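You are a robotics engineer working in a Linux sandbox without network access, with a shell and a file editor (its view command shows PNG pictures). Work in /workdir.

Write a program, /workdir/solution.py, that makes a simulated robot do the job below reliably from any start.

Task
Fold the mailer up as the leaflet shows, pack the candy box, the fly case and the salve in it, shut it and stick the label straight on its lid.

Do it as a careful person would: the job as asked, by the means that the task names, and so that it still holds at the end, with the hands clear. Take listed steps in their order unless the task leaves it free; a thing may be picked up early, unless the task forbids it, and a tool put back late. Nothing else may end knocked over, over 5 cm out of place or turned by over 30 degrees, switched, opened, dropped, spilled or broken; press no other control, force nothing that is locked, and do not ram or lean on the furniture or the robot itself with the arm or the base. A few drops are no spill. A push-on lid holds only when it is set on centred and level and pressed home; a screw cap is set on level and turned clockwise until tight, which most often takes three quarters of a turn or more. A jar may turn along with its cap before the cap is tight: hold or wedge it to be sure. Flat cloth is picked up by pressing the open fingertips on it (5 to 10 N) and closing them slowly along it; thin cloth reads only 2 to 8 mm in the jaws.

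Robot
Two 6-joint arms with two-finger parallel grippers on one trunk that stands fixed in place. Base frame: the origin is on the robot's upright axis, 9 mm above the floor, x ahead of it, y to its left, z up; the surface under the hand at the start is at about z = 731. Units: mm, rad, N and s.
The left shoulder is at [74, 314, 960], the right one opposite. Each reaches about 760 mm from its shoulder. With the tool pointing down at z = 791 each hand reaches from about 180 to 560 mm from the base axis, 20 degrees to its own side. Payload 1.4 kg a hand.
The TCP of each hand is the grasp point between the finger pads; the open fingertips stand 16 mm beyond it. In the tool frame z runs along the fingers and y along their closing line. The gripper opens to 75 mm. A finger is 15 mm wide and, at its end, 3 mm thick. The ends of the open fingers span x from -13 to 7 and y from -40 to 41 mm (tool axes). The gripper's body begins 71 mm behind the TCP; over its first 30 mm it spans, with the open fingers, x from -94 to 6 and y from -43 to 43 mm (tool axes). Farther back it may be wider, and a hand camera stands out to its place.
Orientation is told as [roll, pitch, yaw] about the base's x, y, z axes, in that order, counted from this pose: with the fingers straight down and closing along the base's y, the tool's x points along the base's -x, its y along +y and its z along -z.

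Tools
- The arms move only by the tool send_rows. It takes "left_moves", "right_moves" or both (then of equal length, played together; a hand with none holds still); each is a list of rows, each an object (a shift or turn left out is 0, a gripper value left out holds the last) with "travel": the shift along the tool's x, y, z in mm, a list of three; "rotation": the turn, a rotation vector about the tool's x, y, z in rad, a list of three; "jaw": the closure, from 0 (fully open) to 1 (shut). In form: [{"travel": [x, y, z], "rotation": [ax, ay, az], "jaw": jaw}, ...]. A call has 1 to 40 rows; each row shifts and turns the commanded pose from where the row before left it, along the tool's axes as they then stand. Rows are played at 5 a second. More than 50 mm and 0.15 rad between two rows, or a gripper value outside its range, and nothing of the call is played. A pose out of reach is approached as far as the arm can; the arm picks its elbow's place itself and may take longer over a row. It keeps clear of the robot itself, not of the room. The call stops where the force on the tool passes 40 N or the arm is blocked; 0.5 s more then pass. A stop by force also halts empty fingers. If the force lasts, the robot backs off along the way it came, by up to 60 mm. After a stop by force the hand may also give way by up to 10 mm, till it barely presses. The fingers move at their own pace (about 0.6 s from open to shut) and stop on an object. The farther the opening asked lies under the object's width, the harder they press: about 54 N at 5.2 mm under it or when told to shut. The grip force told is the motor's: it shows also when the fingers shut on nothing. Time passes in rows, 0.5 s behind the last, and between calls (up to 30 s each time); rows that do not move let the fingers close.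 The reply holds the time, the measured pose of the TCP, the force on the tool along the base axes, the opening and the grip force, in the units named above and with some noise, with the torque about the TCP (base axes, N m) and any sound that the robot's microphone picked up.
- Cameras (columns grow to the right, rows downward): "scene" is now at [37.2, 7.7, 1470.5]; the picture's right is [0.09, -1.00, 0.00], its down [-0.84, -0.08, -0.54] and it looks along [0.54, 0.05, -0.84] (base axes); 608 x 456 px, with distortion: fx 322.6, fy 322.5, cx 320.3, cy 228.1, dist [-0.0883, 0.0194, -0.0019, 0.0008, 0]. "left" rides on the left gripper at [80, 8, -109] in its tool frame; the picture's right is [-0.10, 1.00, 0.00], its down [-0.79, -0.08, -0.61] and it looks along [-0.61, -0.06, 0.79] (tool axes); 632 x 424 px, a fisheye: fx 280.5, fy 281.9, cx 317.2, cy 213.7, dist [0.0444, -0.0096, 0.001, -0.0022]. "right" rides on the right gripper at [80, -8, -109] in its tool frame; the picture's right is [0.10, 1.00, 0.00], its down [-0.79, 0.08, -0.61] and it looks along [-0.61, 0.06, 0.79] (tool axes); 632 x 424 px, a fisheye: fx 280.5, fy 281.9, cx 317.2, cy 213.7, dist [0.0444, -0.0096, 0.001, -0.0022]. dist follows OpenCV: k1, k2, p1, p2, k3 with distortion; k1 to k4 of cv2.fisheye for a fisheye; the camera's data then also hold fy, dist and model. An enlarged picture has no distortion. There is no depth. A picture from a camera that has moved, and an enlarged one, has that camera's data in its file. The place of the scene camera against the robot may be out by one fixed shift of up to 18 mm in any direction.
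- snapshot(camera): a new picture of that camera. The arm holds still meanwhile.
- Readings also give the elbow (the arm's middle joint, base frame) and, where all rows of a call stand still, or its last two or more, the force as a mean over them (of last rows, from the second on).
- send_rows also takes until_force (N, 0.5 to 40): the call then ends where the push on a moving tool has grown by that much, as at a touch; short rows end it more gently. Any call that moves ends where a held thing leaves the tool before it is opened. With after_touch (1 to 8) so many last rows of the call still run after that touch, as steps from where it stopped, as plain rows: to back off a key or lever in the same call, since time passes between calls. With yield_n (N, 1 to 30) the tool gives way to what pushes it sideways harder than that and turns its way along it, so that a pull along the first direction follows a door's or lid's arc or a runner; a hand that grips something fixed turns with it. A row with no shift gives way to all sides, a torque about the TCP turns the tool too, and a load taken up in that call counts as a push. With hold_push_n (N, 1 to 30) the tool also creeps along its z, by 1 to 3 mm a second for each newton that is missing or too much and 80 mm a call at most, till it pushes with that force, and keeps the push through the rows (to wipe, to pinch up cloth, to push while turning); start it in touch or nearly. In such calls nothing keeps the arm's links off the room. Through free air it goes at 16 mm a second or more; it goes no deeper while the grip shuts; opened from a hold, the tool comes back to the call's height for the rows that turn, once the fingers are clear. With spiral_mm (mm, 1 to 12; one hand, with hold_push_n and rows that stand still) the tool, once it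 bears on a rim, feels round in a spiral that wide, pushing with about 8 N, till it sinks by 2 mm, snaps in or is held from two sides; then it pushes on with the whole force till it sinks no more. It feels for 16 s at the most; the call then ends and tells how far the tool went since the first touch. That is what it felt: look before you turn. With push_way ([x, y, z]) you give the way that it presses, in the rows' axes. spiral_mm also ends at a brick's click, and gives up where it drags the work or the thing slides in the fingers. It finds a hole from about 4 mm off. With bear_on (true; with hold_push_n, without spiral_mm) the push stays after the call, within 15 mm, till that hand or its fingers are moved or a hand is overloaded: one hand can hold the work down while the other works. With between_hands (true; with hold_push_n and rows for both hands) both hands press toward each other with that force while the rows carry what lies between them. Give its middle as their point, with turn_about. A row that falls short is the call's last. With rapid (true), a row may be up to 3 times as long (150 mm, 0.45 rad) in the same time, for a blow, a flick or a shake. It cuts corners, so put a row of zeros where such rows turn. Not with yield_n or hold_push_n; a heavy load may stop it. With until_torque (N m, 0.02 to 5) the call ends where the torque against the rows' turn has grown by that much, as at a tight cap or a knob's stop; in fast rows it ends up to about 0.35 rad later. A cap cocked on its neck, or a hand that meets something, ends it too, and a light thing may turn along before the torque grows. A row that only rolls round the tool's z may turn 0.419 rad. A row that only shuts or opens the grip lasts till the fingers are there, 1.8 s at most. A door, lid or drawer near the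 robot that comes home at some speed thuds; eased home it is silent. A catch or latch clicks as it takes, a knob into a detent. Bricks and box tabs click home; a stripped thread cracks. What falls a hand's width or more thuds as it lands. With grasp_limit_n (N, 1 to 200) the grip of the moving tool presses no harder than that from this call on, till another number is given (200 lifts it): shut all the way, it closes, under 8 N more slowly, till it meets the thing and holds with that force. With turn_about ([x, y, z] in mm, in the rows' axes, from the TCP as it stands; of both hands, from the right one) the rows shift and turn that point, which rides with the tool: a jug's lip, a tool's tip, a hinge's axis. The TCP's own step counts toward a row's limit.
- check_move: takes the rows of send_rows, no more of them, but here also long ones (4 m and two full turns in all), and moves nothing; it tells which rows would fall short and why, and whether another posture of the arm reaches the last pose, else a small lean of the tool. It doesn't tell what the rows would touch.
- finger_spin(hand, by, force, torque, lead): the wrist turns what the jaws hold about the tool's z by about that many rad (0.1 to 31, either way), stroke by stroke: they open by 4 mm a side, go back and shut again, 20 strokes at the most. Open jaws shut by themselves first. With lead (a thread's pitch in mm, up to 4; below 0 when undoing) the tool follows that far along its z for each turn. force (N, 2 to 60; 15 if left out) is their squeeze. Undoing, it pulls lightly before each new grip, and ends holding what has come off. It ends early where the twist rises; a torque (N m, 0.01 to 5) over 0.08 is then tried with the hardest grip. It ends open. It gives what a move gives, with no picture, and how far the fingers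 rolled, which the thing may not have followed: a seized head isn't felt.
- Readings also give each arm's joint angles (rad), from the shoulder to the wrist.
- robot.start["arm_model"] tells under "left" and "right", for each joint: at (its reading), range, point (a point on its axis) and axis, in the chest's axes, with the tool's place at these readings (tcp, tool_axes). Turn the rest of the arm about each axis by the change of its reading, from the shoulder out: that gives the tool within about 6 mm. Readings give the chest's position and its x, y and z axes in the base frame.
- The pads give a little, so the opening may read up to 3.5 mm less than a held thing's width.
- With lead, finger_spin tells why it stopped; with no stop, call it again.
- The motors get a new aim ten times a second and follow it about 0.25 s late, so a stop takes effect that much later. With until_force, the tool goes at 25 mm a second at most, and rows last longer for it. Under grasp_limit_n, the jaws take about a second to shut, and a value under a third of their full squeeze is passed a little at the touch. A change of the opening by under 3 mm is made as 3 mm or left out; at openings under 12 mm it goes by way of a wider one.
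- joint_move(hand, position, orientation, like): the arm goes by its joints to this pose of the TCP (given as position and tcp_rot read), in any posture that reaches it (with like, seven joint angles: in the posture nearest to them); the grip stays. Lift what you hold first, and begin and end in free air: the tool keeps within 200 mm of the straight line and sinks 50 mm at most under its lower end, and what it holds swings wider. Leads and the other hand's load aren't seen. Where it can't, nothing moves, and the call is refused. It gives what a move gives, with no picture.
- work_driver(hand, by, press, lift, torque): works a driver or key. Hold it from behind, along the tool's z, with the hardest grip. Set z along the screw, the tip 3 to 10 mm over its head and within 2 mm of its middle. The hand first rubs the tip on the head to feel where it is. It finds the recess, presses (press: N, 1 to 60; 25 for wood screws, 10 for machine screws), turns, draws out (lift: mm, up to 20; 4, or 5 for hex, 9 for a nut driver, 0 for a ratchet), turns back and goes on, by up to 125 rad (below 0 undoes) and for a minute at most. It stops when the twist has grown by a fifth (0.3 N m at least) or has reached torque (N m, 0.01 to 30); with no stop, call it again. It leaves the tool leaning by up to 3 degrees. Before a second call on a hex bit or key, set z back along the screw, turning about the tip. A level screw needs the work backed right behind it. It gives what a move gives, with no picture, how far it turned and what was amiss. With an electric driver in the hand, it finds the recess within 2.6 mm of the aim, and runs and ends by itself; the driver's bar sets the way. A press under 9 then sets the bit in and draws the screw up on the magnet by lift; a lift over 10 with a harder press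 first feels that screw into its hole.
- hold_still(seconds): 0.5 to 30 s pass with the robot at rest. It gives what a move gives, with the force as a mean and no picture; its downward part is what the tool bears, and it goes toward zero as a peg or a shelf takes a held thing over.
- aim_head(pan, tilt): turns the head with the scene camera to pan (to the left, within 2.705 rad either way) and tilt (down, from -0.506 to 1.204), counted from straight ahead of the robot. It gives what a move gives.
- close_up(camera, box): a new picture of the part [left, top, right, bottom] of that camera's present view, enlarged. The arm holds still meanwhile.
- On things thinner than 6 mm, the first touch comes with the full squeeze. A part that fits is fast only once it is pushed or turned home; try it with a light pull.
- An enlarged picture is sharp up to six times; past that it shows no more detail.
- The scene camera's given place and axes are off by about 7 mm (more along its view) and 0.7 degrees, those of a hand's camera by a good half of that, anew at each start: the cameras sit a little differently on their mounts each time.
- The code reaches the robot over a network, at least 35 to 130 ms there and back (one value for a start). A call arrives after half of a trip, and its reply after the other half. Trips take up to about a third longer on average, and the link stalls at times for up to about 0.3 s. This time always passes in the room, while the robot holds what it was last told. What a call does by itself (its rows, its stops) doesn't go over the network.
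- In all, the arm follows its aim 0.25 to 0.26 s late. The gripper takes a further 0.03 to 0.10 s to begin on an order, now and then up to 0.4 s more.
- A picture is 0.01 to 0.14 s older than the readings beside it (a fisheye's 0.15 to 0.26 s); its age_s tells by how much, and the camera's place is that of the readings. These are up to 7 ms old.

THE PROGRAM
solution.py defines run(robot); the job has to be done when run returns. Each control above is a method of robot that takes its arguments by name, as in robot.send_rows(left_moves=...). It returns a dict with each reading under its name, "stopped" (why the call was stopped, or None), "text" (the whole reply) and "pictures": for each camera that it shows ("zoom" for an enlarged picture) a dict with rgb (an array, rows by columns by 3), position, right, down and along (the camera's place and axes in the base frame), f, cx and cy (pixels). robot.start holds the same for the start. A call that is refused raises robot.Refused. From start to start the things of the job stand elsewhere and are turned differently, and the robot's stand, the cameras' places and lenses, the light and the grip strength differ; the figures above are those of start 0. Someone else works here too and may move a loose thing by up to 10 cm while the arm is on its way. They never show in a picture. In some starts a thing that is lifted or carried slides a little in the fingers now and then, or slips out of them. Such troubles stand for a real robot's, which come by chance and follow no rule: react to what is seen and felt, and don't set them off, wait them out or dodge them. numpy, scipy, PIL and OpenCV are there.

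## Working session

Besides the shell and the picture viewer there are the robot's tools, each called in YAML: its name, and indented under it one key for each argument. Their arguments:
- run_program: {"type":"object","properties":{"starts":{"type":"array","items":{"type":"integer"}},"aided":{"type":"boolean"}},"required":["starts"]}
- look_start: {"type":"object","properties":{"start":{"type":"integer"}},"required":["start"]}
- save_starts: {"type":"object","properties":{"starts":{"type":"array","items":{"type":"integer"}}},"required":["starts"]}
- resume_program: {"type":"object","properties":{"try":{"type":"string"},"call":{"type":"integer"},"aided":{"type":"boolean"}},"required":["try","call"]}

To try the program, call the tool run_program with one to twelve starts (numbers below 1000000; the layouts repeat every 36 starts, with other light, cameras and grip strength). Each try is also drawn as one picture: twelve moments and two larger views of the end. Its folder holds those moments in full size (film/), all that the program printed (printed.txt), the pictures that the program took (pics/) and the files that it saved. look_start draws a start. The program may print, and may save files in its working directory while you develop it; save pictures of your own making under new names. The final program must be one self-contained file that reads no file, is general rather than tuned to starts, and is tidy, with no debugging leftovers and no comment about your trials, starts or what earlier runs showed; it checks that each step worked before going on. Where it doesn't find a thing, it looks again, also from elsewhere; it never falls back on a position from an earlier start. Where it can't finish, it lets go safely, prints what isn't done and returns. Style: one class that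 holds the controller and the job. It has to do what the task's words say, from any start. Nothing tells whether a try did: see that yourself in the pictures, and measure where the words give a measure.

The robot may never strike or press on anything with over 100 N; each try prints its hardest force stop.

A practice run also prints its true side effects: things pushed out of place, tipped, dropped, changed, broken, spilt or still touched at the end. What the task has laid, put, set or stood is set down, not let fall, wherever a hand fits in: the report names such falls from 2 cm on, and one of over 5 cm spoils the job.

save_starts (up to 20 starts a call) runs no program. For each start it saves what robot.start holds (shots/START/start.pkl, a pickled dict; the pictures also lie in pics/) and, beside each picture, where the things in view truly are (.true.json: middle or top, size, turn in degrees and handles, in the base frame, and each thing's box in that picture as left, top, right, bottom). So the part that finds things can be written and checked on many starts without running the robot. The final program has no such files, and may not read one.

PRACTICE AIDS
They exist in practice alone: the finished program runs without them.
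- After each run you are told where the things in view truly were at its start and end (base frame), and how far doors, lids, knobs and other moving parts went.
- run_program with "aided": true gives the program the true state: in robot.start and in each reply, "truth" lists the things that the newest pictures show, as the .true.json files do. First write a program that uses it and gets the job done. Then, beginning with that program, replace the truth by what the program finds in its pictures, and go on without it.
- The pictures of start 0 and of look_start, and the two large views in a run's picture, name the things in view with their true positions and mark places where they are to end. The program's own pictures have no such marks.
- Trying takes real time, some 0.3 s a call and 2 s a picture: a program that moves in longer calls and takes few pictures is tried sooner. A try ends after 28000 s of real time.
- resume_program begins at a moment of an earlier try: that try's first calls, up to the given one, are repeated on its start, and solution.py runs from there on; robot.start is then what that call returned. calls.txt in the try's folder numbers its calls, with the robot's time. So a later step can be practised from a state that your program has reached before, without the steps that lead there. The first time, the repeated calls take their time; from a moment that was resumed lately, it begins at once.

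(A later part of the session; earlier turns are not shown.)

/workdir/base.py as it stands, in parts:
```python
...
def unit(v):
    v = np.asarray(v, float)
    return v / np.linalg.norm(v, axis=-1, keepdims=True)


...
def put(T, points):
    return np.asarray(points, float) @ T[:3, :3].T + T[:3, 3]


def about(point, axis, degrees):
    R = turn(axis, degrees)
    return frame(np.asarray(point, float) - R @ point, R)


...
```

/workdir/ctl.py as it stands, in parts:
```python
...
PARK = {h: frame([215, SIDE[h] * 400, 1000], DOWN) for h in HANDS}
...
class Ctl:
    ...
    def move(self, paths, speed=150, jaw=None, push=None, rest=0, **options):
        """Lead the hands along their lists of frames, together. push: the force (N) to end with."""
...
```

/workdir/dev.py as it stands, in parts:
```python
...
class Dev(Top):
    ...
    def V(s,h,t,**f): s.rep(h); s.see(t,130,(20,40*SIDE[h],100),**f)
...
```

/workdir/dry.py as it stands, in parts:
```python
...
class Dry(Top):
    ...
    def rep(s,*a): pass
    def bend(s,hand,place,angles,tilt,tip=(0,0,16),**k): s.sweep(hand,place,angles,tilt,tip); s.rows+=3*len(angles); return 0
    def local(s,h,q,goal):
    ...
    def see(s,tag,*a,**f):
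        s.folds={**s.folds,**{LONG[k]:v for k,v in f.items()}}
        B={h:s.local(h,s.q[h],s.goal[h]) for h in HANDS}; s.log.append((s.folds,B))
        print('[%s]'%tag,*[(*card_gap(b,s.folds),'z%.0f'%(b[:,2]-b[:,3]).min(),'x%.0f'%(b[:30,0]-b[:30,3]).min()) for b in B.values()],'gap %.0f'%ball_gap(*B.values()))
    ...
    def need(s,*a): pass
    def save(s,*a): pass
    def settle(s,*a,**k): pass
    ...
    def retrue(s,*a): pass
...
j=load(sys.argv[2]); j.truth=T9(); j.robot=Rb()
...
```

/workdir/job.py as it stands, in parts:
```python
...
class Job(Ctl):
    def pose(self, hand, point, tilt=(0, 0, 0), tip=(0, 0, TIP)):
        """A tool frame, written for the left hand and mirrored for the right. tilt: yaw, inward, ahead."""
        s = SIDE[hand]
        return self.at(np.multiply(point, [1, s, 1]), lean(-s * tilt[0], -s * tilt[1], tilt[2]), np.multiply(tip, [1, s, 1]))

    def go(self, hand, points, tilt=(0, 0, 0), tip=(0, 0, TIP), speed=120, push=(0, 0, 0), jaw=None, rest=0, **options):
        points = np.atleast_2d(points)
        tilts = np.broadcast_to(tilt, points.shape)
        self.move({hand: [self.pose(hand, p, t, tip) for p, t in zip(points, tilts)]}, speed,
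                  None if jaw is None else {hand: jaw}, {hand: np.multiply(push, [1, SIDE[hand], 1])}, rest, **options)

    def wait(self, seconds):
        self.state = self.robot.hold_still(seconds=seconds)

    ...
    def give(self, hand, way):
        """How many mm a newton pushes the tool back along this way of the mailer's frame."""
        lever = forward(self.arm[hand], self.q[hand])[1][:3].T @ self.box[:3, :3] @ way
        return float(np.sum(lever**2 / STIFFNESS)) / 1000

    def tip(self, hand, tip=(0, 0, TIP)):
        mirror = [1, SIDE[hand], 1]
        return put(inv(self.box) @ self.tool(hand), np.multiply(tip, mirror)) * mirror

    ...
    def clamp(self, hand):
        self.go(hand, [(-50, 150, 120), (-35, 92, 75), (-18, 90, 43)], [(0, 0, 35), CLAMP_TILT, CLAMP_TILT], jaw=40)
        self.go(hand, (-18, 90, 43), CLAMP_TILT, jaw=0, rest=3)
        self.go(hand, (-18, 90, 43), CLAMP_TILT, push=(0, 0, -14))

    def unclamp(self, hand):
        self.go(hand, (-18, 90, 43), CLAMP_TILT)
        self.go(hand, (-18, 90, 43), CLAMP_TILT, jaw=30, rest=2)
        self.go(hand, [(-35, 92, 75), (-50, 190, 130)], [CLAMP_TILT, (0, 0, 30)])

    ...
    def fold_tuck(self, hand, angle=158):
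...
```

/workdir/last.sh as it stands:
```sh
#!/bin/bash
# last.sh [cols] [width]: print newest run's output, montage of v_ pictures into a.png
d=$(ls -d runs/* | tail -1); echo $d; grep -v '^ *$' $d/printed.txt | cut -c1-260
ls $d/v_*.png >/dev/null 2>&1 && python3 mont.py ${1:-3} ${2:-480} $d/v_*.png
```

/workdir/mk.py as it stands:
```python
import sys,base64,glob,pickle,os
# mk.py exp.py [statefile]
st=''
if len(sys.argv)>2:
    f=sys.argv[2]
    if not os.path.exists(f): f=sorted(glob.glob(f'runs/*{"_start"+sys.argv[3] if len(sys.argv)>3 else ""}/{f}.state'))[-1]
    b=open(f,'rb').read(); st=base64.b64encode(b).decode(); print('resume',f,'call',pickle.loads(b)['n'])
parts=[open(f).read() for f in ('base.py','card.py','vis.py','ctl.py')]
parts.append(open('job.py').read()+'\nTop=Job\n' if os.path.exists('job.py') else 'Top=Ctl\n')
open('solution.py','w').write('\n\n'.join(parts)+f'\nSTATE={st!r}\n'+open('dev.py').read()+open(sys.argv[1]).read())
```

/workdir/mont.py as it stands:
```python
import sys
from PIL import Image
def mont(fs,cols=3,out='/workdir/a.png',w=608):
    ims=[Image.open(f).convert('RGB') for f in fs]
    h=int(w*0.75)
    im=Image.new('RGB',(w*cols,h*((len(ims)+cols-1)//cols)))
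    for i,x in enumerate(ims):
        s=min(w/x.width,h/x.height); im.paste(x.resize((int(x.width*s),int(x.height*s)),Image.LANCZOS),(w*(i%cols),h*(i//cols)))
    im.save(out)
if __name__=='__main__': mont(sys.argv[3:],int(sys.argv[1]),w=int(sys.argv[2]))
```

```bash
cd /workdir && ./last.sh 6 260
```

```text
runs/068_start29
[s] 897 
 R 58,6,159 err -5,-1,6 F 2,-0,12 w 0.0 g44 [lid] 904 B=91 lid=8
 R 40,3,154 err -2,-3,7 F 2,-2,9 w 0.0 g45 [lid] 906 lid=17
 R 26,9,145 err 4,3,7 F 1,1,6 w 0.0 g45 [lid] 907 lid=26
 R 10,8,131 err 2,2,5 F 3,-1,2 w 0.0 g45 [lid] 909 lid=38
 R -3,8,115 err 2,2,2 F 1,0,4 w 0.0 g44 [lid] 910 lid=49
 L -71,16,92 err -1,-0,-2 F -1,2,3 w 0.0 g46 [near] 914 
SAVED b call 669
 R -8,6,109 err -1,1,-2 F 1,-1,3 w 0.0 g44  L -46,16,92 err -1,-0,-2 F -2,1,0 w 0.0 g46 [in] 916 lid=54 tuck=110
 R -8,8,106 err 0,2,-2 F 3,0,3 w 0.0 g44  L -40,16,89 err -3,0,-3 F -5,1,2 w 0.0 g46 [in] 917 lid=56 tuck=125
 R -12,7,100 err 4,2,3 F 3,0,4 w 0.0 g45  L -39,19,82 err 1,2,-1 F -1,2,4 w 0.0 g46 [in] 918 lid=63 tuck=127
 R -20,5,87 err 2,1,1 F -0,0,4 w 0.0 g44  L -48,18,66 err -5,1,-8 F -3,0,3 w 0.0 g46 [in] 920 lid=73 tuck=120
 L -50,188,136 err -0,2,-0 F 0,-1,-4 w 0.0 g47 [off] 922 lid=79 tuck=100
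 R -30,13,67 err -12,2,-10 F -4,2,3 w 0.0 g44 [shut] 924 lid=86
 R -30,12,60 err -11,1,-3 F -4,2,6 w 0.0 g44 [shut] 926 lid=92
 R -29,10,62 err -10,-1,-1 F -1,-1,10 w 0.0 g45 [shut] 928 
 R -27,8,63 err -8,-4,0 F 0,-2,16 w 0.0 g44 [shut] 929 
 R -25,202,145 err -1,1,2 F 1,-0,0 w 0.0 g45 [end] 938 
[true] 942 
SAVED d call 692
```

View /workdir/a.png

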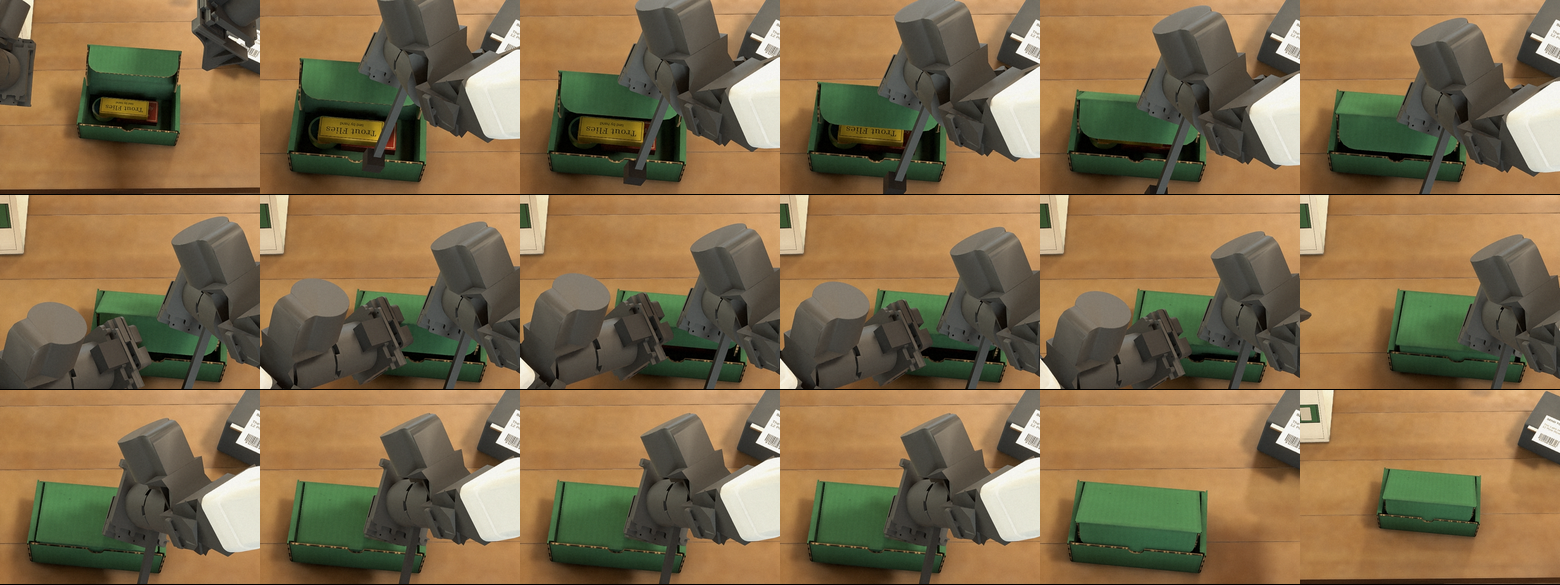

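```bash
cd /workdir && ls runs/068_start29 && python3 mont.py 2 640 runs/068_start29/v_*end.png runs/068_start29/v_*true.png; cat runs/068_start29/calls.txt | tail -15 | cut -c1-200
```

```text
b.state
calls.txt
d.state
film
film.png
pics
printed.txt
solution.py
v_655_s.png
v_659_lid.png
v_661_lid.png
v_663_lid.png
v_665_lid.png
v_667_lid.png
v_669_near.png
v_671_in.png
v_673_in.png
v_675_in.png
v_677_in.png
v_679_off.png
v_681_shut.png
v_683_shut.png
v_685_shut.png
v_687_shut.png
v_690_end.png
v_692_true.png
678 922.5 s send_rows
679 922.6 s close_up
680 924.2 s send_rows
681 924.3 s close_up
682 925.8 s send_rows
683 925.9 s close_up
684 927.5 s send_rows
685 927.6 s close_up
686 929.1 s send_rows
687 929.2 s close_up
688 932.6 s send_rows
689 938.2 s hold_still
690 938.3 s close_up
691 941.9 s send_rows
692 942.0 s close_up
```

View /workdir/a.png

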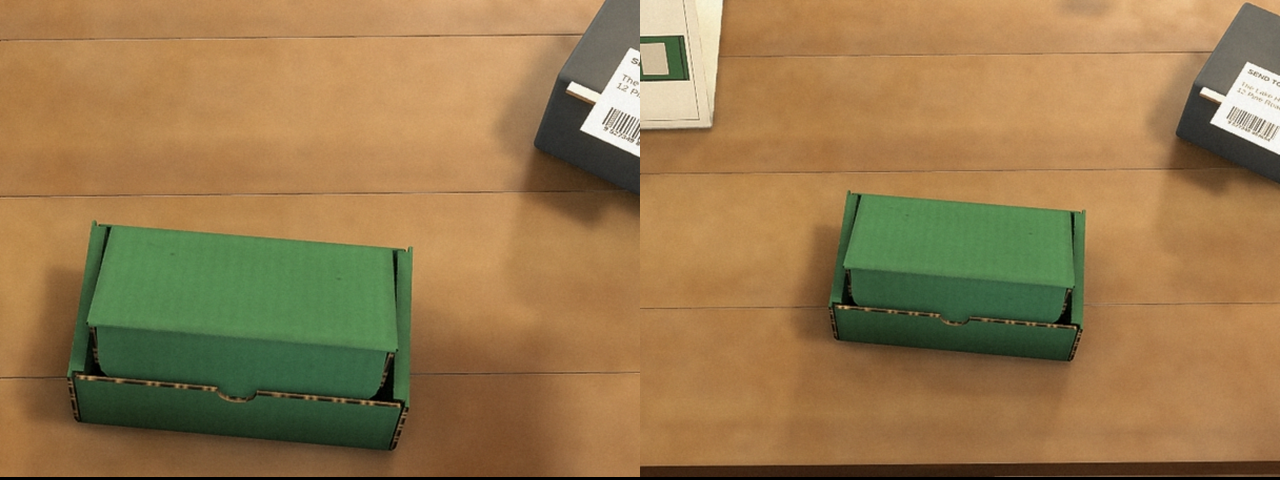

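View /workdir/runs/068_start29/film.png

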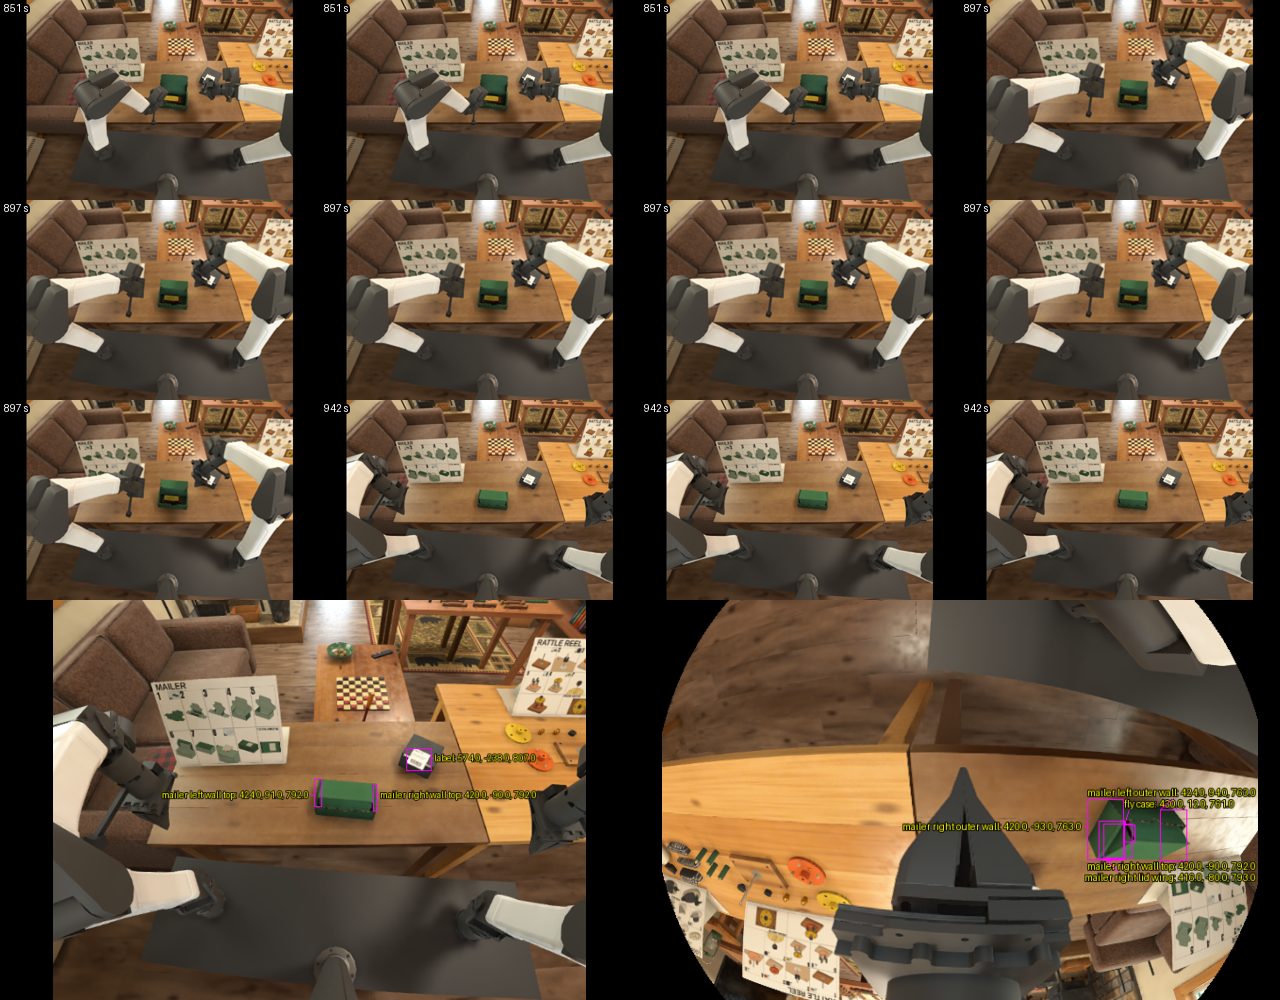

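```bash
cd /workdir; sed -n '/^def exp/,$p' runs/067_start29/solution.py | head -12; cat off.py
```

```text
def exp(j):
    L,R='left','right'
    j.retrue(); j.see('s',F=90,B=88,Lo=90,Lt=90,Li=90,Ro=90,Rt=90,Ri=90,Lfe=90,Lbe=90,Rfe=90,Rbe=90,Lw=92,Rw=92)
    j.fold_tuck(R); j.need('tuck',45); j.squeeze_tuck(R)
    j.unclamp(L); j.retrue(); j.save('a'); j.need('tuck',84); j.need('Rw',87)
    def lid(a): return about([53,0,58],[0,-1,0],a)
    def fold(a): return put(lid(a),(57,25,159))
    def ta(a): return (0,12,np.interp(a,[0,60],[58,45]))
    E=(7,0,-6)
    j.go(R,[fold(0)+(-30,30,60),fold(0)+(8,0,22)],ta(0),E,jaw=0); j.V(R,'above')
    j.go(R,fold(0),ta(0),E,40,(0,0,-4)); j.V(R,'on')
    for a,f in ((8,(-2,0,-9)),(20,(-1,0,-8)),(32,(0,0,-6)),(44,(0,0,-5)),(54,(0,0,-4))):
import os,pickle,glob
for f in ('base.py','card.py','vis.py','ctl.py'): exec(open(f).read())
Top=Ctl
if os.path.exists('job.py'): exec(open('job.py').read()); Top=Job
np.set_printoptions(precision=2,suppress=True,linewidth=200)
def load(f):
    j=Top.__new__(Top); j.__dict__.update(pickle.load(open(f,'rb'))); return j
def card_gap(balls,folds,skip=()):
    out={}
    for n,T in panel_frames(folds).items():
        if n in skip: continue
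        P=put(inv(T),balls[:,:3]); poly=np.array(PANELS[n][3],np.float32)
        d=np.array([max(0,-cv2.pointPolygonTest(poly,(float(p[0]),float(p[1])),True)) for p in P])
        g=np.hypot(d,P[:,2])-balls[:,3]-1.5; out[n]=(round(g.min()),int(g.argmin()))
    n=min(out,key=out.get); return out[n][0],n,out[n][1]
Q0={'left':np.array([0.3,0.8,1.4,0.9,1.5,0.3]),'right':np.array([0.3,0.8,1.4,0.9,1.5,0.3])}
def balls_at(j,h,p,tilt):
    q,m=j.solve(h,j.pose(h,p,tilt),Q0[h]); b=arm_balls(j.arm[h],q); b[:,:3]=put(inv(j.box),b[:,:3]); return b,m
from scipy.spatial import cKDTree
import itertools
CL={}
def cloud(folds,skip=('base',)):
    o=[]
    for n,T in panel_frames(folds).items():
        if n in skip: continue
        poly=np.array(PANELS[n][3],np.float32)
        if n not in CL:
            g=[(x,y,0) for x in np.arange(-110,262,6.) for y in np.arange(-216,216,6.) if cv2.pointPolygonTest(poly,(x,y),False)>0]
            for a,b in zip(poly,np.roll(poly,1,0)): g+=[(*p,0) for p in np.linspace(a,b,2+int(np.linalg.norm(a-b)/4))]
            CL[n]=np.array(g)
        o.append(put(T,CL[n]))
    return np.vstack(o)
def tilts(j,h,pts,folds,skip,yaws=range(-30,121,15),ins=(0,10,20,30,40,50),ahs=(0,10,20,30,40),n=6,near=45):
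    tree=cKDTree(cloud(folds,skip)); res=[]
    for tilt in itertools.product(yaws,ins,ahs):
        c=[]
        for p in pts:
            b,m=balls_at(j,h,p,tilt); b=b[np.linalg.norm(b[:,:3]-p,axis=1)>near]
            c.append(-99 if m>1 else round(min((tree.query(b[:,:3])[0]-b[:,3]).min(),(b[:,2]-b[:,3]).min())))
        res.append((min(c),tilt,c))
    print(*sorted(res)[::-1][:n],sep='\n'); print()
```

```bash
cd /workdir && cat > e.py <<'EOF'
def exp(j):
    L,R='left','right'
    j.retrue(); j.see('s',F=90,B=88,Lo=90,Lt=90,Li=90,Ro=90,Rt=90,Ri=90,Lfe=90,Lbe=90,Rfe=90,Rbe=90,Lw=92,Rw=92)
    j.fold_tuck(R); j.need('tuck',45)
    j.go(R,(-30,120,230),(45,30,20))
    j.unclamp(L); j.retrue(); j.save('a')
    def lid(a): return about([52,0,58],[0,-1,0],a)
    def fold(a): return put(lid(a),(55,15,159))
    def ta(a): return (0,25,np.interp(a,[0,60,90],[58,42,30]))
    def face(a,t,r=38,off=2): return put(lid(a)@about([52,0,157.5],[0,-1,0],t),(52+off,25,157.5+r))
    E=(7,0,-6); G=(90,58,35); C=(7,0,16)
    j.go(R,[fold(0)+(-30,30,70),fold(0)+(8,0,30)],ta(0),E,jaw=0); j.V(R,'above')
    j.go(R,fold(0),ta(0),E,40,(0,0,-4))
    for a,f in ((8,(-2,0,-9)),(20,(-1,0,-8)),(32,(0,0,-5.5)),(42,(0,0,-3.5)),(52,(0,0,-2.5))):
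        j.go(R,fold(a),ta(a),E,40,f); j.V(R,'lid',lid=a)
    j.go(L,[(-80,90,140),face(50,65,38,18)],G,C,jaw=0); j.V(L,'near')
    j.save('b')
    for a,t,f in ((52,70,1),(52,85,2.5),(53,100,3.5),(55,114,4),(64,112,3)):
        n=unit(face(a,t+1)-face(a,t))
        j.move({L:j.pose(L,face(a,t),G,C),R:j.pose(R,fold(a),ta(a),E)},60,push={L:f*n,R:(0,0,-2)}); j.rep(R); j.V(L,'in',lid=a,tuck=t)
    j.go(L,[(-70,30,78),(-50,190,130)],G,C); j.V(L,'off')
    for a,f in ((80,4),(90,6),(90,10)):
        j.go(R,put(lid(a),(54,10,135)),ta(a),C,40,(0,0,-f),rest=2); j.V(R,'shut',lid=a)
    j.wait(10)
    j.go(R,[(-24,10,65),(-30,30,100),(-30,200,140)],ta(90),C); j.wait(5); j.V(R,'end')
    j.move(PARK,220); j.retrue(); j.see('lid',60,(-20,0,60))
    j.save('d')
EOF
python3 dry.py e.py runs/064_start29/a.state | cut -c1-150; python3 mk.py e.py runs/064_start29/a.state
```

```text
[s] (-4, 'left outer', 11, 'z42', 'x-201') (83, 'right wing', 15, 'z145', 'x-105') gap 161
[broke] (-4, 'left outer', 11, 'z42', 'x-201') (9, 'tuck', 11, 'z162', 'x-151') gap 48
[p] (-4, 'left outer', 11, 'z42', 'x-201') (12, 'tuck', 11, 'z147', 'x-158') gap 51
[p] (-4, 'left outer', 11, 'z42', 'x-201') (13, 'tuck', 11, 'z131', 'x-162') gap 53
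[p] (-4, 'left outer', 11, 'z42', 'x-201') (14, 'tuck', 11, 'z118', 'x-163') gap 55
[held] (-4, 'left outer', 11, 'z42', 'x-201') (14, 'tuck', 11, 'z118', 'x-163') gap 55
[rel] (-4, 'left outer', 11, 'z42', 'x-201') (47, 'tuck', 11, 'z164', 'x-182') gap 82
[above] (105, 'tuck', 33, 'z154', 'x-211') (20, 'tuck', 21, 'z162', 'x-94') gap 139
[lid] (103, 'tuck', 29, 'z154', 'x-211') (-6, 'tuck', 11, 'z132', 'x-121') gap 139
[lid] (103, 'tuck', 25, 'z154', 'x-211') (-1, 'tuck', 11, 'z136', 'x-141') gap 139
[lid] (106, 'tuck', 15, 'z154', 'x-211') (4, 'tuck', 11, 'z135', 'x-157') gap 140
[lid] (107, 'lid', 15, 'z154', 'x-211') (6, 'lid', 11, 'z132', 'x-170') gap 141
[lid] (108, 'lid', 15, 'z154', 'x-211') (6, 'lid', 11, 'z125', 'x-181') gap 143
[near] (35, 'tuck', 11, 'z93', 'x-204') (6, 'lid', 11, 'z125', 'x-181') gap 25
[in] (21, 'tuck', 11, 'z72', 'x-197') (6, 'lid', 11, 'z125', 'x-181') gap 28
[in] (22, 'tuck', 11, 'z64', 'x-191') (6, 'lid', 11, 'z125', 'x-181') gap 28
[in] (20, 'tuck', 11, 'z56', 'x-183') (6, 'lid', 11, 'z124', 'x-182') gap 27
[in] (15, 'tuck', 15, 'z50', 'x-175') (6, 'lid', 11, 'z123', 'x-184') gap 26
[in] (11, 'lid', 15, 'z36', 'x-178') (6, 'lid', 11, 'z112', 'x-191') gap 26
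[off] (121, 'lid', 15, 'z101', 'x-187') (6, 'lid', 11, 'z112', 'x-191') gap 183
[shut] (134, 'lid', 15, 'z101', 'x-187') (16, 'lid', 11, 'z95', 'x-185') gap 187
[shut] (139, 'left outer', 15, 'z101', 'x-187') (19, 'lid', 11, 'z82', 'x-182') gap 190
[shut] (139, 'left outer', 15, 'z101', 'x-187') (17, 'lid', 11, 'z80', 'x-183') gap 191
[end] (139, 'left outer', 15, 'z101', 'x-187') (157, 'right outer', 11, 'z164', 'x-185') gap 377
[lid] (384, 'left outer', 33, 'z262', 'x-337') (387, 'right outer', 36, 'z262', 'x-321') gap 464
time 51.4
resume runs/064_start29/a.state call 612
```

resume_program:
  try: "064_start29"
  call: 612
  aided: true

```text
start 29: the program ran to its end; ended at 930 s after 63 calls; force stops 0; side effects: none; picture: runs/069_start29/film.png
truly, at the start (base frame, mm): mailer middle [408.0, -18.0, 734.0], turned -73.0 degrees; candy box middle [336.0, 391.0, 741.0], turned 1.0 degrees; mailer inside top [412.0, -16.0, 735.0], turned -73.0 degrees; fly case middle [482.0, 298.0, 741.0], turned -116.0 degrees; salve middle [434.0, 437.0, 741.0], turned -89.0 degrees; label middle [574.0, -238.0, 807.0], turned -118.0 degrees; mailer left inner wall middle [354.0, 161.0, 734.0], turned to -0.0 degrees (shut 90.0, open 0.0); mailer left wall top middle [363.0, 131.0, 734.0], turned to -0.0 degrees (shut 90.0, open 0.0); mailer left outer wall middle [372.0, 100.0, 734.0], turned to -0.0 degrees (shut 90.0, open 0.0); mailer left front ear middle [300.0, 67.0, 734.0], turned to -0.0 degrees (shut 90.0, open 0.0); mailer left back ear middle [451.0, 113.0, 734.0], turned to 0.0 degrees (shut 90.0, open 0.0); mailer left lid wing middle [531.0, 128.0, 734.0], turned to 0.0 degrees (shut 90.0, open 0.0); mailer right front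 ear middle [365.0, -148.0, 734.0], turned to -0.0 degrees (shut 90.0, open 0.0); mailer right inner wall middle [462.0, -196.0, 734.0], turned to -0.0 degrees (shut 90.0, open 0.0); mailer right wall top middle [453.0, -166.0, 734.0], turned to -0.0 degrees (shut 90.0, open 0.0); mailer front wall middle [331.0, -41.0, 734.0], turned to 0.0 degrees (shut 90.0, open 0.0)
truly, at the end (base frame, mm): mailer middle [442.0, -2.0, 734.0], turned -106.0 degrees; candy box middle [450.0, -20.0, 744.0], turned -105.0 degrees; fly case middle [452.0, 9.0, 761.0], turned 76.0 degrees; salve middle [466.0, 47.0, 744.0], turned 136.0 degrees; label middle [574.0, -238.0, 807.0], turned -118.0 degrees; mailer right wall top middle [417.0, -88.0, 792.0], turned to 84.8 degrees (shut 90.0, open 0.0); mailer right lid wing middle [417.0, -78.0, 804.0], turned to 93.7 degrees (shut 90.0, open 0.0); mailer right front ear middle [389.0, -80.0, 761.0], turned to 89.5 degrees (shut 90.0, open 0.0); mailer right outer wall middle [416.0, -91.0, 763.0], turned to 89.5 degrees (shut 90.0, open 0.0); mailer right inner wall middle [418.0, -85.0, 764.0], turned to 94.4 degrees (shut 90.0, open 0.0)
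truly, parts that move: mailer left inner wall turns from 90 (shut) to 0 (open) degrees: -0 at the start, -0 to 93.3 on the way, 93.3 at the end; mailer left wall top turns from 90 (shut) to 0 (open) degrees: -0 at the start, -0 to 87.6 on the way, 86 at the end; mailer left outer wall turns from 90 (shut) to 0 (open) degrees: -0 at the start, -0 to 90.1 on the way, 89.5 at the end; mailer left front ear turns from 90 (shut) to 0 (open) degrees: -0 at the start, -0 to 89.6 on the way, 89.5 at the end; mailer left back ear turns from 90 (shut) to 0 (open) degrees: 0 at the start, 0 to 89.6 on the way, 89.4 at the end; mailer left lid wing turns from 90 (shut) to 0 (open) degrees: 0 at the start, 0 to 92.6 on the way, 92.5 at the end; mailer right front ear turns from 90 (shut) to 0 (open) degrees: -0 at the start, -0 to 89.5 on the way, 89.5 at the end; mailer right inner wall turns from 90 (shut) to 0 (open) degrees: -0 at the start, -0 to 94.4 on the way, 94.4 at the end
```

```bash
cd /workdir && ./last.sh 8 200
```

```text
runs/069_start29
[true] 851 
[s] 851 
 R 18,31,178 err 1,0,1 F -1,2,2 w 2.2 g60 [broke] 860 tuck=68
 R 7,25,166 err -4,-5,2 F -1,0,8 w 16.6 g2 [p] 861 lid=6
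 R 3,28,145 err -4,-2,-4 F -1,0,7 w 28.8 g2 [p] 863 tuck=97
 R 5,28,135 err -1,-2,-1 F -0,-1,7 w 38.2 g2 [p] 864 tuck=115
 R 4,29,134 err -1,-2,-2 F -0,-1,7 w 38.2 g2 [held] 867 
 R -15,66,178 err -1,1,-1 F 0,-2,-4 w 37.8 g0 [rel] 870 tuck=65
[true] 878 lid=1 y=1
SAVED a call 635
 R 84,12,181 err -2,-1,-2 F -3,3,0 w 0.0 g46 [above] 881 
 R 59,13,157 err -4,1,4 F 2,-0,13 w 0.0 g46 [lid] 884 B=91 lid=11 tuck=70
 R 23,15,132 err -19,4,-15 F 1,-2,5 w 0.0 g46 [lid] 885 lid=34 tuck=65
 R 8,26,112 err -15,15,-25 F 2,-1,2 w 0.0 g46 [lid] 887 lid=46 x=420
 R 1,22,112 err -6,12,-14 F 5,-2,2 w 0.0 g46 [lid] 888 x=415
 R -3,21,108 err 2,11,-5 F 1,1,3 w 0.0 g46 [lid] 890 lid=48 x=413 yaw=-4
 L -67,23,127 err -0,2,-1 F -1,3,3 w 0.0 g45 [near] 893 x=411
SAVED b call 650
 R -7,18,106 err -1,7,-6 F -0,0,2 w 0.0 g46  L -61,20,107 err -1,-1,1 F -3,1,4 w 0.0 g46 [in] 894 tuck=87
 R -6,18,107 err -1,7,-6 F -0,1,3 w 0.0 g46  L -52,23,98 err 1,2,-1 F -1,-1,0 w 0.0 g46 [in] 896 lid=53 tuck=92 x=419 yaw=-7
 R -7,18,104 err -1,8,-7 F -1,1,3 w 0.0 g46  L -44,25,89 err 2,4,-1 F -4,2,3 w 0.0 g46 [in] 896 lid=58 tuck=95 x=427 yaw=-11
 R -8,16,105 err 1,6,-3 F -0,1,2 w 0.0 g46  L -30,27,87 err 9,6,3 F -3,2,4 w 0.0 g46 [in] 898 lid=62 tuck=92 x=439 y=-2 yaw=-15
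 R -19,13,91 err -2,3,-3 F -1,1,2 w 0.0 g46  L -31,26,76 err 11,5,7 F -1,1,3 w 0.0 g46 [in] 899 lid=73 tuck=81 x=441
 L -51,186,135 err -1,-1,-1 F -2,-2,-2 w 0.0 g45 [off] 902 tuck=65
 R -25,17,71 err -7,5,-6 F -3,2,5 w 0.0 g46 [shut] 904 lid=85 tuck=54
 R -25,14,68 err -6,3,5 F -6,4,14 w 0.0 g45 [shut] 905 tuck=44
 R -24,13,69 err -5,2,6 F -4,3,16 w 0.0 g46 [shut] 907 lid=87 tuck=40
 R -26,203,145 err -3,2,2 F 1,-0,-1 w 0.0 g46 [end] 926 tuck=52
[true] 930 
[lid] 930 
SAVED d call 675
```

View /workdir/a.png

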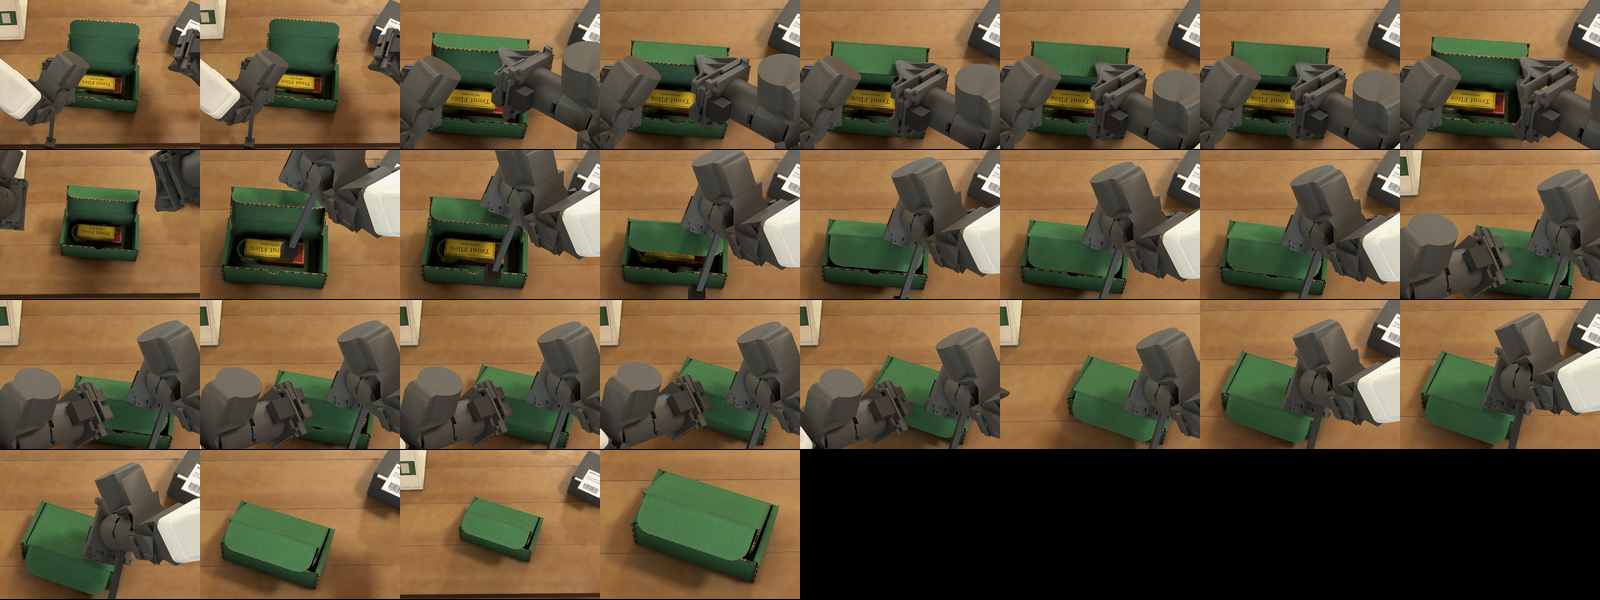

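```bash
cd /workdir; cat > e.py <<'EOF'
def exp(j):
    L,R='left','right'
    j.see('s',F=90,B=88,Lo=90,Lt=90,Li=90,Ro=90,Rt=90,Ri=90,Lfe=90,Lbe=90,Rfe=90,Rbe=90,Lw=92,Rw=92,tuck=65)
    def lid(a): return about([52,0,58],[0,-1,0],a)
    def top(a): return put(lid(a),(57,15,138))
    def ta(a): return (90,40,np.interp(a,[0,50],[5,25]))
    def face(a,t,r=38,off=4): return put(lid(a)@about([52,0,157.5],[0,-1,0],t),(52+off,10,157.5+r))
    G=(90,55,30); C=(7,0,16)
    j.clamp(L)
    j.go(R,[(40,110,220),(75,40,190),top(0)+(10,0,0)],ta(0),C,jaw=0); j.V(R,'behind')
    A=[0,12,25,40]
    j.bend(R,top,A,[ta(a) for a in A],C,2,5); j.V(R,'lid',lid=40)
    j.unclamp(L)
    A=[50,65,78,84]
    j.bend(R,top,A,[ta(a) for a in A],C,2,6); j.V(R,'lid',lid=84)
    j.wait(8); j.V(R,'held')
    j.go(R,[top(70),top(50),top(35)],ta(50),C); j.V(R,'rel',lid=48,tuck=57)
    j.go(R,[(70,15,100),(66,0,42)],(90,35,5)); j.settle(R); j.go(R,(57,0,42),(90,35,5),speed=30); j.V(R,'stop')
    j.go(L,[(-80,90,160),face(48,57,38,20)],G,C,jaw=0); j.settle(L); j.V(L,'near')
    j.save('b')
    def path(u): return face(np.interp(u,[55,108,120,140],[49,51,58,69]),np.interp(u,[55,108,120,140],[55,108,114,108]))
    f=1
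    for u in (60,75,90,102,110,120,130,140):
        w=unit((1,0,-0.45)); j.go(L,path(u),G,C,70,f*w); lag=(path(u)-j.tip(L,C))@w; print('%.1fN'%f,end=' '); f=np.clip(f+0.8*lag/j.give(L,w)+0.4*(u<108),0,7)
        j.V(L,'in',lid=np.interp(u,[55,108,120,140],[49,51,58,69]),tuck=min(u,110))
    j.go(R,[(66,10,60),(60,15,110),top(50)],[(90,35,5),ta(30),ta(50)],C); j.V(R,'over')
    j.go(R,top(72),ta(70),C,40,(0,0,-2))
    j.go(L,[(-70,30,78),(-50,190,130)],G,C); j.V(L,'off')
    for a,f in ((82,4),(90,6),(90,10)):
        j.go(R,top(a),ta(a),C,40,(0,0,-f),rest=2); j.V(R,'shut',lid=a)
    j.wait(10)
    j.go(R,[(-28,15,68),(-30,30,100),(-30,200,140)],ta(90),C); j.wait(5); j.V(R,'end')
    j.move(PARK,220); j.retrue(); j.see('lid',60,(-20,0,60))
    j.save('d')
EOF
python3 dry.py e.py runs/069_start29/a.state | cut -c1-150; python3 mk.py e.py runs/069_start29/a.state
```

```text
[s] (108, 'tuck', 33, 'z154', 'x-212') (98, 'tuck', 15, 'z253', 'x-154') gap 214
[behind] (-4, 'left outer', 11, 'z42', 'x-201') (6, 'lid', 11, 'z164', 'x13') gap 85
resume runs/069_start29/a.state call 635Traceback (most recent call last):
  File "/workdir/dry.py", line 39, in <module>
    exec(open(sys.argv[1]).read()); exp(j); print('time',j.rows/5)
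                                    ~~~^^^
  File "<string>", line 12, in exp
TypeError: Dry.bend() takes from 5 to 6 positional arguments but 8 were given
```

```bash
cd /workdir && sed -i 's/def bend(s,hand,place,angles,tilt,tip=(0,0,16),\*\*k)/def bend(s,hand,place,angles,tilt,tip=(0,0,16),*a,**k)/' dry.py; python3 dry.py e.py runs/069_start29/a.state | cut -c1-150
```

```text
[s] (108, 'tuck', 33, 'z154', 'x-212') (98, 'tuck', 15, 'z253', 'x-154') gap 214
[behind] (-4, 'left outer', 11, 'z42', 'x-201') (6, 'lid', 11, 'z164', 'x13') gap 85
   gap 7 reach 0
[lid] (-4, 'left outer', 11, 'z42', 'x-201') (8, 'lid', 11, 'z146', 'x-94') gap 7
   gap 5 reach 0
   gap 5 reach 0
[lid] (132, 'lid', 11, 'z154', 'x-211') (21, 'lid', 11, 'z94', 'x-137') gap 125
[held] (132, 'lid', 11, 'z154', 'x-211') (21, 'lid', 11, 'z94', 'x-137') gap 125
[rel] (107, 'lid', 15, 'z154', 'x-211') (24, 'lid', 11, 'z149', 'x-100') gap 123
[stop] (107, 'lid', 15, 'z154', 'x-211') (1, 'lid', 11, 'z65', 'x3') gap 145
[near] (37, 'tuck', 11, 'z116', 'x-188') (1, 'lid', 11, 'z65', 'x3') gap 72
1.0N [in] (22, 'tuck', 11, 'z96', 'x-184') (1, 'lid', 11, 'z65', 'x3') gap 68
1.4N [in] (24, 'tuck', 11, 'z86', 'x-181') (1, 'lid', 11, 'z65', 'x3') gap 66
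1.8N [in] (23, 'tuck', 11, 'z77', 'x-175') (1, 'lid', 11, 'z65', 'x3') gap 61
2.2N [in] (21, 'tuck', 11, 'z71', 'x-169') (1, 'lid', 11, 'z65', 'x3') gap 57
2.6N [in] (19, 'tuck', 11, 'z67', 'x-166') (2, 'lid', 11, 'z65', 'x3') gap 55
2.6N [in] (13, 'tuck', 15, 'z56', 'x-165') (3, 'lid', 11, 'z65', 'x3') gap 58
2.6N [in] (12, 'lid', 15, 'z47', 'x-168') (3, 'lid', 11, 'z65', 'x3') gap 61
2.6N [in] (10, 'lid', 15, 'z38', 'x-170') (4, 'lid', 11, 'z65', 'x3') gap 60
[over] (10, 'lid', 15, 'z38', 'x-170') (41, 'lid', 11, 'z136', 'x-116') gap 25
   gap 4 reach 0
[off] (124, 'lid', 15, 'z112', 'x-174') (11, 'lid', 11, 'z109', 'x-133') gap 164
[shut] (135, 'lid', 15, 'z112', 'x-174') (19, 'lid', 11, 'z95', 'x-137') gap 165
[shut] (139, 'left outer', 15, 'z112', 'x-174') (21, 'lid', 11, 'z84', 'x-139') gap 165
[shut] (139, 'left outer', 15, 'z112', 'x-174') (19, 'lid', 11, 'z82', 'x-139') gap 166
[end] (139, 'left outer', 15, 'z112', 'x-174') (146, 'right outer', 15, 'z162', 'x-140') gap 342
[lid] (386, 'left outer', 33, 'z262', 'x-337') (386, 'right outer', 36, 'z262', 'x-321') gap 464
time 51.4
```

```bash
cd /workdir && sed -i 's/(57,15,138)/(57,28,138)/; s/\[0,50\],\[5,25\]/[0,50],[5,15]/; s/(-28,15,68)/(-28,28,68)/' e.py; python3 dry.py e.py runs/069_start29/a.state | grep reach; python3 mk.py e.py runs/069_start29/a.state
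```

```text
resume runs/069_start29/a.state call 635
```

resume_program:
  try: "069_start29"
  call: 635
  aided: true

```text
start 29: the program ran to its end; ended at 967 s after 70 calls; force stops 0; side effects: none; picture: runs/070_start29/film.png
truly, at the start (base frame, mm): mailer middle [408.0, -18.0, 734.0], turned -73.0 degrees; candy box middle [336.0, 391.0, 741.0], turned 1.0 degrees; mailer inside top [412.0, -16.0, 735.0], turned -73.0 degrees; fly case middle [482.0, 298.0, 741.0], turned -116.0 degrees; salve middle [434.0, 437.0, 741.0], turned -89.0 degrees; label middle [574.0, -238.0, 807.0], turned -118.0 degrees; mailer left inner wall middle [354.0, 161.0, 734.0], turned to -0.0 degrees (shut 90.0, open 0.0); mailer left wall top middle [363.0, 131.0, 734.0], turned to -0.0 degrees (shut 90.0, open 0.0); mailer left outer wall middle [372.0, 100.0, 734.0], turned to -0.0 degrees (shut 90.0, open 0.0); mailer left front ear middle [300.0, 67.0, 734.0], turned to -0.0 degrees (shut 90.0, open 0.0); mailer left back ear middle [451.0, 113.0, 734.0], turned to 0.0 degrees (shut 90.0, open 0.0); mailer left lid wing middle [531.0, 128.0, 734.0], turned to 0.0 degrees (shut 90.0, open 0.0); mailer right front ear middle [365.0, -148.0, 734.0], turned to -0.0 degrees (shut 90.0, open 0.0); mailer right inner wall middle [462.0, -196.0, 734.0], turned to -0.0 degrees (shut 90.0, open 0.0); mailer right wall top middle [453.0, -166.0, 734.0], turned to -0.0 degrees (shut 90.0, open 0.0); mailer front wall middle [331.0, -41.0, 734.0], turned to 0.0 degrees (shut 90.0, open 0.0)
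truly, at the end (base frame, mm): mailer middle [350.0, 26.0, 734.0], turned -129.0 degrees; candy box middle [353.0, 2.0, 744.0], turned -125.0 degrees; mailer inside top [353.0, 23.0, 735.0], turned -129.0 degrees; fly case middle [368.0, 26.0, 761.0], turned 54.0 degrees; salve middle [394.0, 59.0, 744.0], turned 113.0 degrees; label middle [574.0, -238.0, 807.0], turned -118.0 degrees; mailer right lid wing middle [311.0, -46.0, 833.0], turned to 93.6 degrees (shut 90.0, open 0.0); mailer left front ear middle [384.0, 114.0, 761.0], turned to 89.4 degrees (shut 90.0, open 0.0); mailer tuck flap middle [347.0, 28.0, 895.0], turned to 52.8 degrees (shut 90.0, open 0.0); mailer left lid wing middle [413.0, 80.0, 833.0], turned to 92.4 degrees (shut 90.0, open 0.0); mailer right wall top middle [293.0, -44.0, 792.0], turned to 84.7 degrees (shut 90.0, open 0.0); mailer left wall top middle [407.0, 96.0, 792.0], turned to 84.3 degrees (shut 90.0, open 0.0); mailer front wall middle [310.0, 59.0, 762.0], turned to 89.5 degrees (shut 90.0, open 0.0); mailer right outer wall middle [291.0, -47.0, 763.0], turned to 89.5 degrees (shut 90.0, open 0.0); mailer left outer wall middle [409.0, 99.0, 763.0], turned to 89.5 degrees (shut 90.0, open 0.0); mailer left inner wall middle [404.0, 93.0, 764.0], turned to 94.9 degrees (shut 90.0, open 0.0)
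truly, parts that move: mailer left inner wall turns from 90 (shut) to 0 (open) degrees: -0 at the start, -0 to 94.9 on the way, 94.9 at the end; mailer left wall top turns from 90 (shut) to 0 (open) degrees: -0 at the start, -0 to 87.6 on the way, 84.3 at the end; mailer left outer wall turns from 90 (shut) to 0 (open) degrees: -0 at the start, -0 to 90.1 on the way, 89.5 at the end; mailer left front ear turns from 90 (shut) to 0 (open) degrees: -0 at the start, -0 to 89.6 on the way, 89.4 at the end; mailer left back ear turns from 90 (shut) to 0 (open) degrees: 0 at the start, 0 to 89.6 on the way, 89.5 at the end; mailer left lid wing turns from 90 (shut) to 0 (open) degrees: 0 at the start, 0 to 93 on the way, 92.4 at the end; mailer right front ear turns from 90 (shut) to 0 (open) degrees: -0 at the start, -0 to 89.4 on the way, 89.4 at the end; mailer right inner wall turns from 90 (shut) to 0 (open) degrees: -0 at the start, -0 to 94.6 on the way, 94.6 at the end
```

```bash
cd /workdir && ./last.sh 8 200
```

```text
runs/070_start29
[s] 878 
 R 67,22,143 err -0,-1,0 F 2,1,2 w 0.0 g46 [behind] 886 Li=95 y=-1
0:2.0N:-7 12:1.2N:7 25:1.9N:16 40:3.4N:35 40:5.0N:32  R 32,22,144 err 28,-1,17 F 8,1,5 w 0.0 g46 [lid] 892 lid=18 tuck=47 x=420
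50:2.0N:-19 65:0.4N:6 78:1.0N:21 84:3.3N:32 84:6.0N:34  R -20,8,110 err 7,-15,34 F -5,4,21 w 0.0 g46 [lid] 901 B=91 lid=25 tuck=56 Lt=84 x=378 y=13 yaw=-24
 R -18,6,113 err 9,-17,37 F -4,3,22 w 0.0 g45 [held] 910 
 R 11,23,132 err 1,0,1 F -4,0,-0 w 0.0 g46 [rel] 912 lid=12 x=375 yaw=-26
 R 55,-0,39 err -2,-0,-3 F 7,-2,-1 w 0.0 g46 [stop] 918 
 L -64,6,141 err 0,-0,1 F 0,0,-4 w 0.0 g46 [near] 923 
SAVED b call 671
1.0N  L -56,8,121 err 4,2,1 F -1,0,2 w 0.0 g46 [in] 925 lid=10
0.4N  L -55,6,111 err 3,0,1 F 0,-0,4 w 0.0 g46 [in] 926 
0.2N  L -52,5,100 err 0,-1,-0 F -2,-0,3 w 0.0 g46 [in] 927 
0.5N  L -47,6,94 err -1,-0,-1 F -3,2,3 w 0.0 g46 [in] 928 lid=9
1.0N  L -40,8,90 err 2,2,-0 F -2,2,2 w 0.0 g46 [in] 929 
0.3N  L -42,6,79 err -0,0,-0 F -2,1,2 w 0.0 g46 [in] 930 
0.4N  L -41,8,71 err 4,2,1 F 1,0,3 w 0.0 g46 [in] 931 
0.0N  L -49,7,59 err -2,1,-2 F 0,1,2 w 0.0 g46 [in] 932 
 R -5,21,118 err 1,-2,0 F 5,-1,-1 w 0.0 g46 [over] 935 lid=11
 L -51,186,134 err -1,0,-2 F 1,-1,-4 w 0.0 g46 [off] 939 lid=21 tuck=50 x=385 yaw=-30
 R -13,8,113 err 14,-14,35 F -5,2,20 w 0.0 g46 [shut] 941 lid=23
 R -19,22,72 err 9,-1,4 F 3,0,5 w 0.0 g46 [shut] 942 lid=28 x=370 y=19 yaw=-32
 R -45,45,43 err -17,22,-24 F 1,-0,6 w 0.0 g46 [shut] 944 lid=25 tuck=53 x=353 y=24 yaw=-38
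 R -32,195,142 err -2,1,-2 F -0,-0,-2 w 0.0 g45 [end] 963 lid=16 x=350 y=26
[true] 967 
[lid] 967 
SAVED d call 705
```

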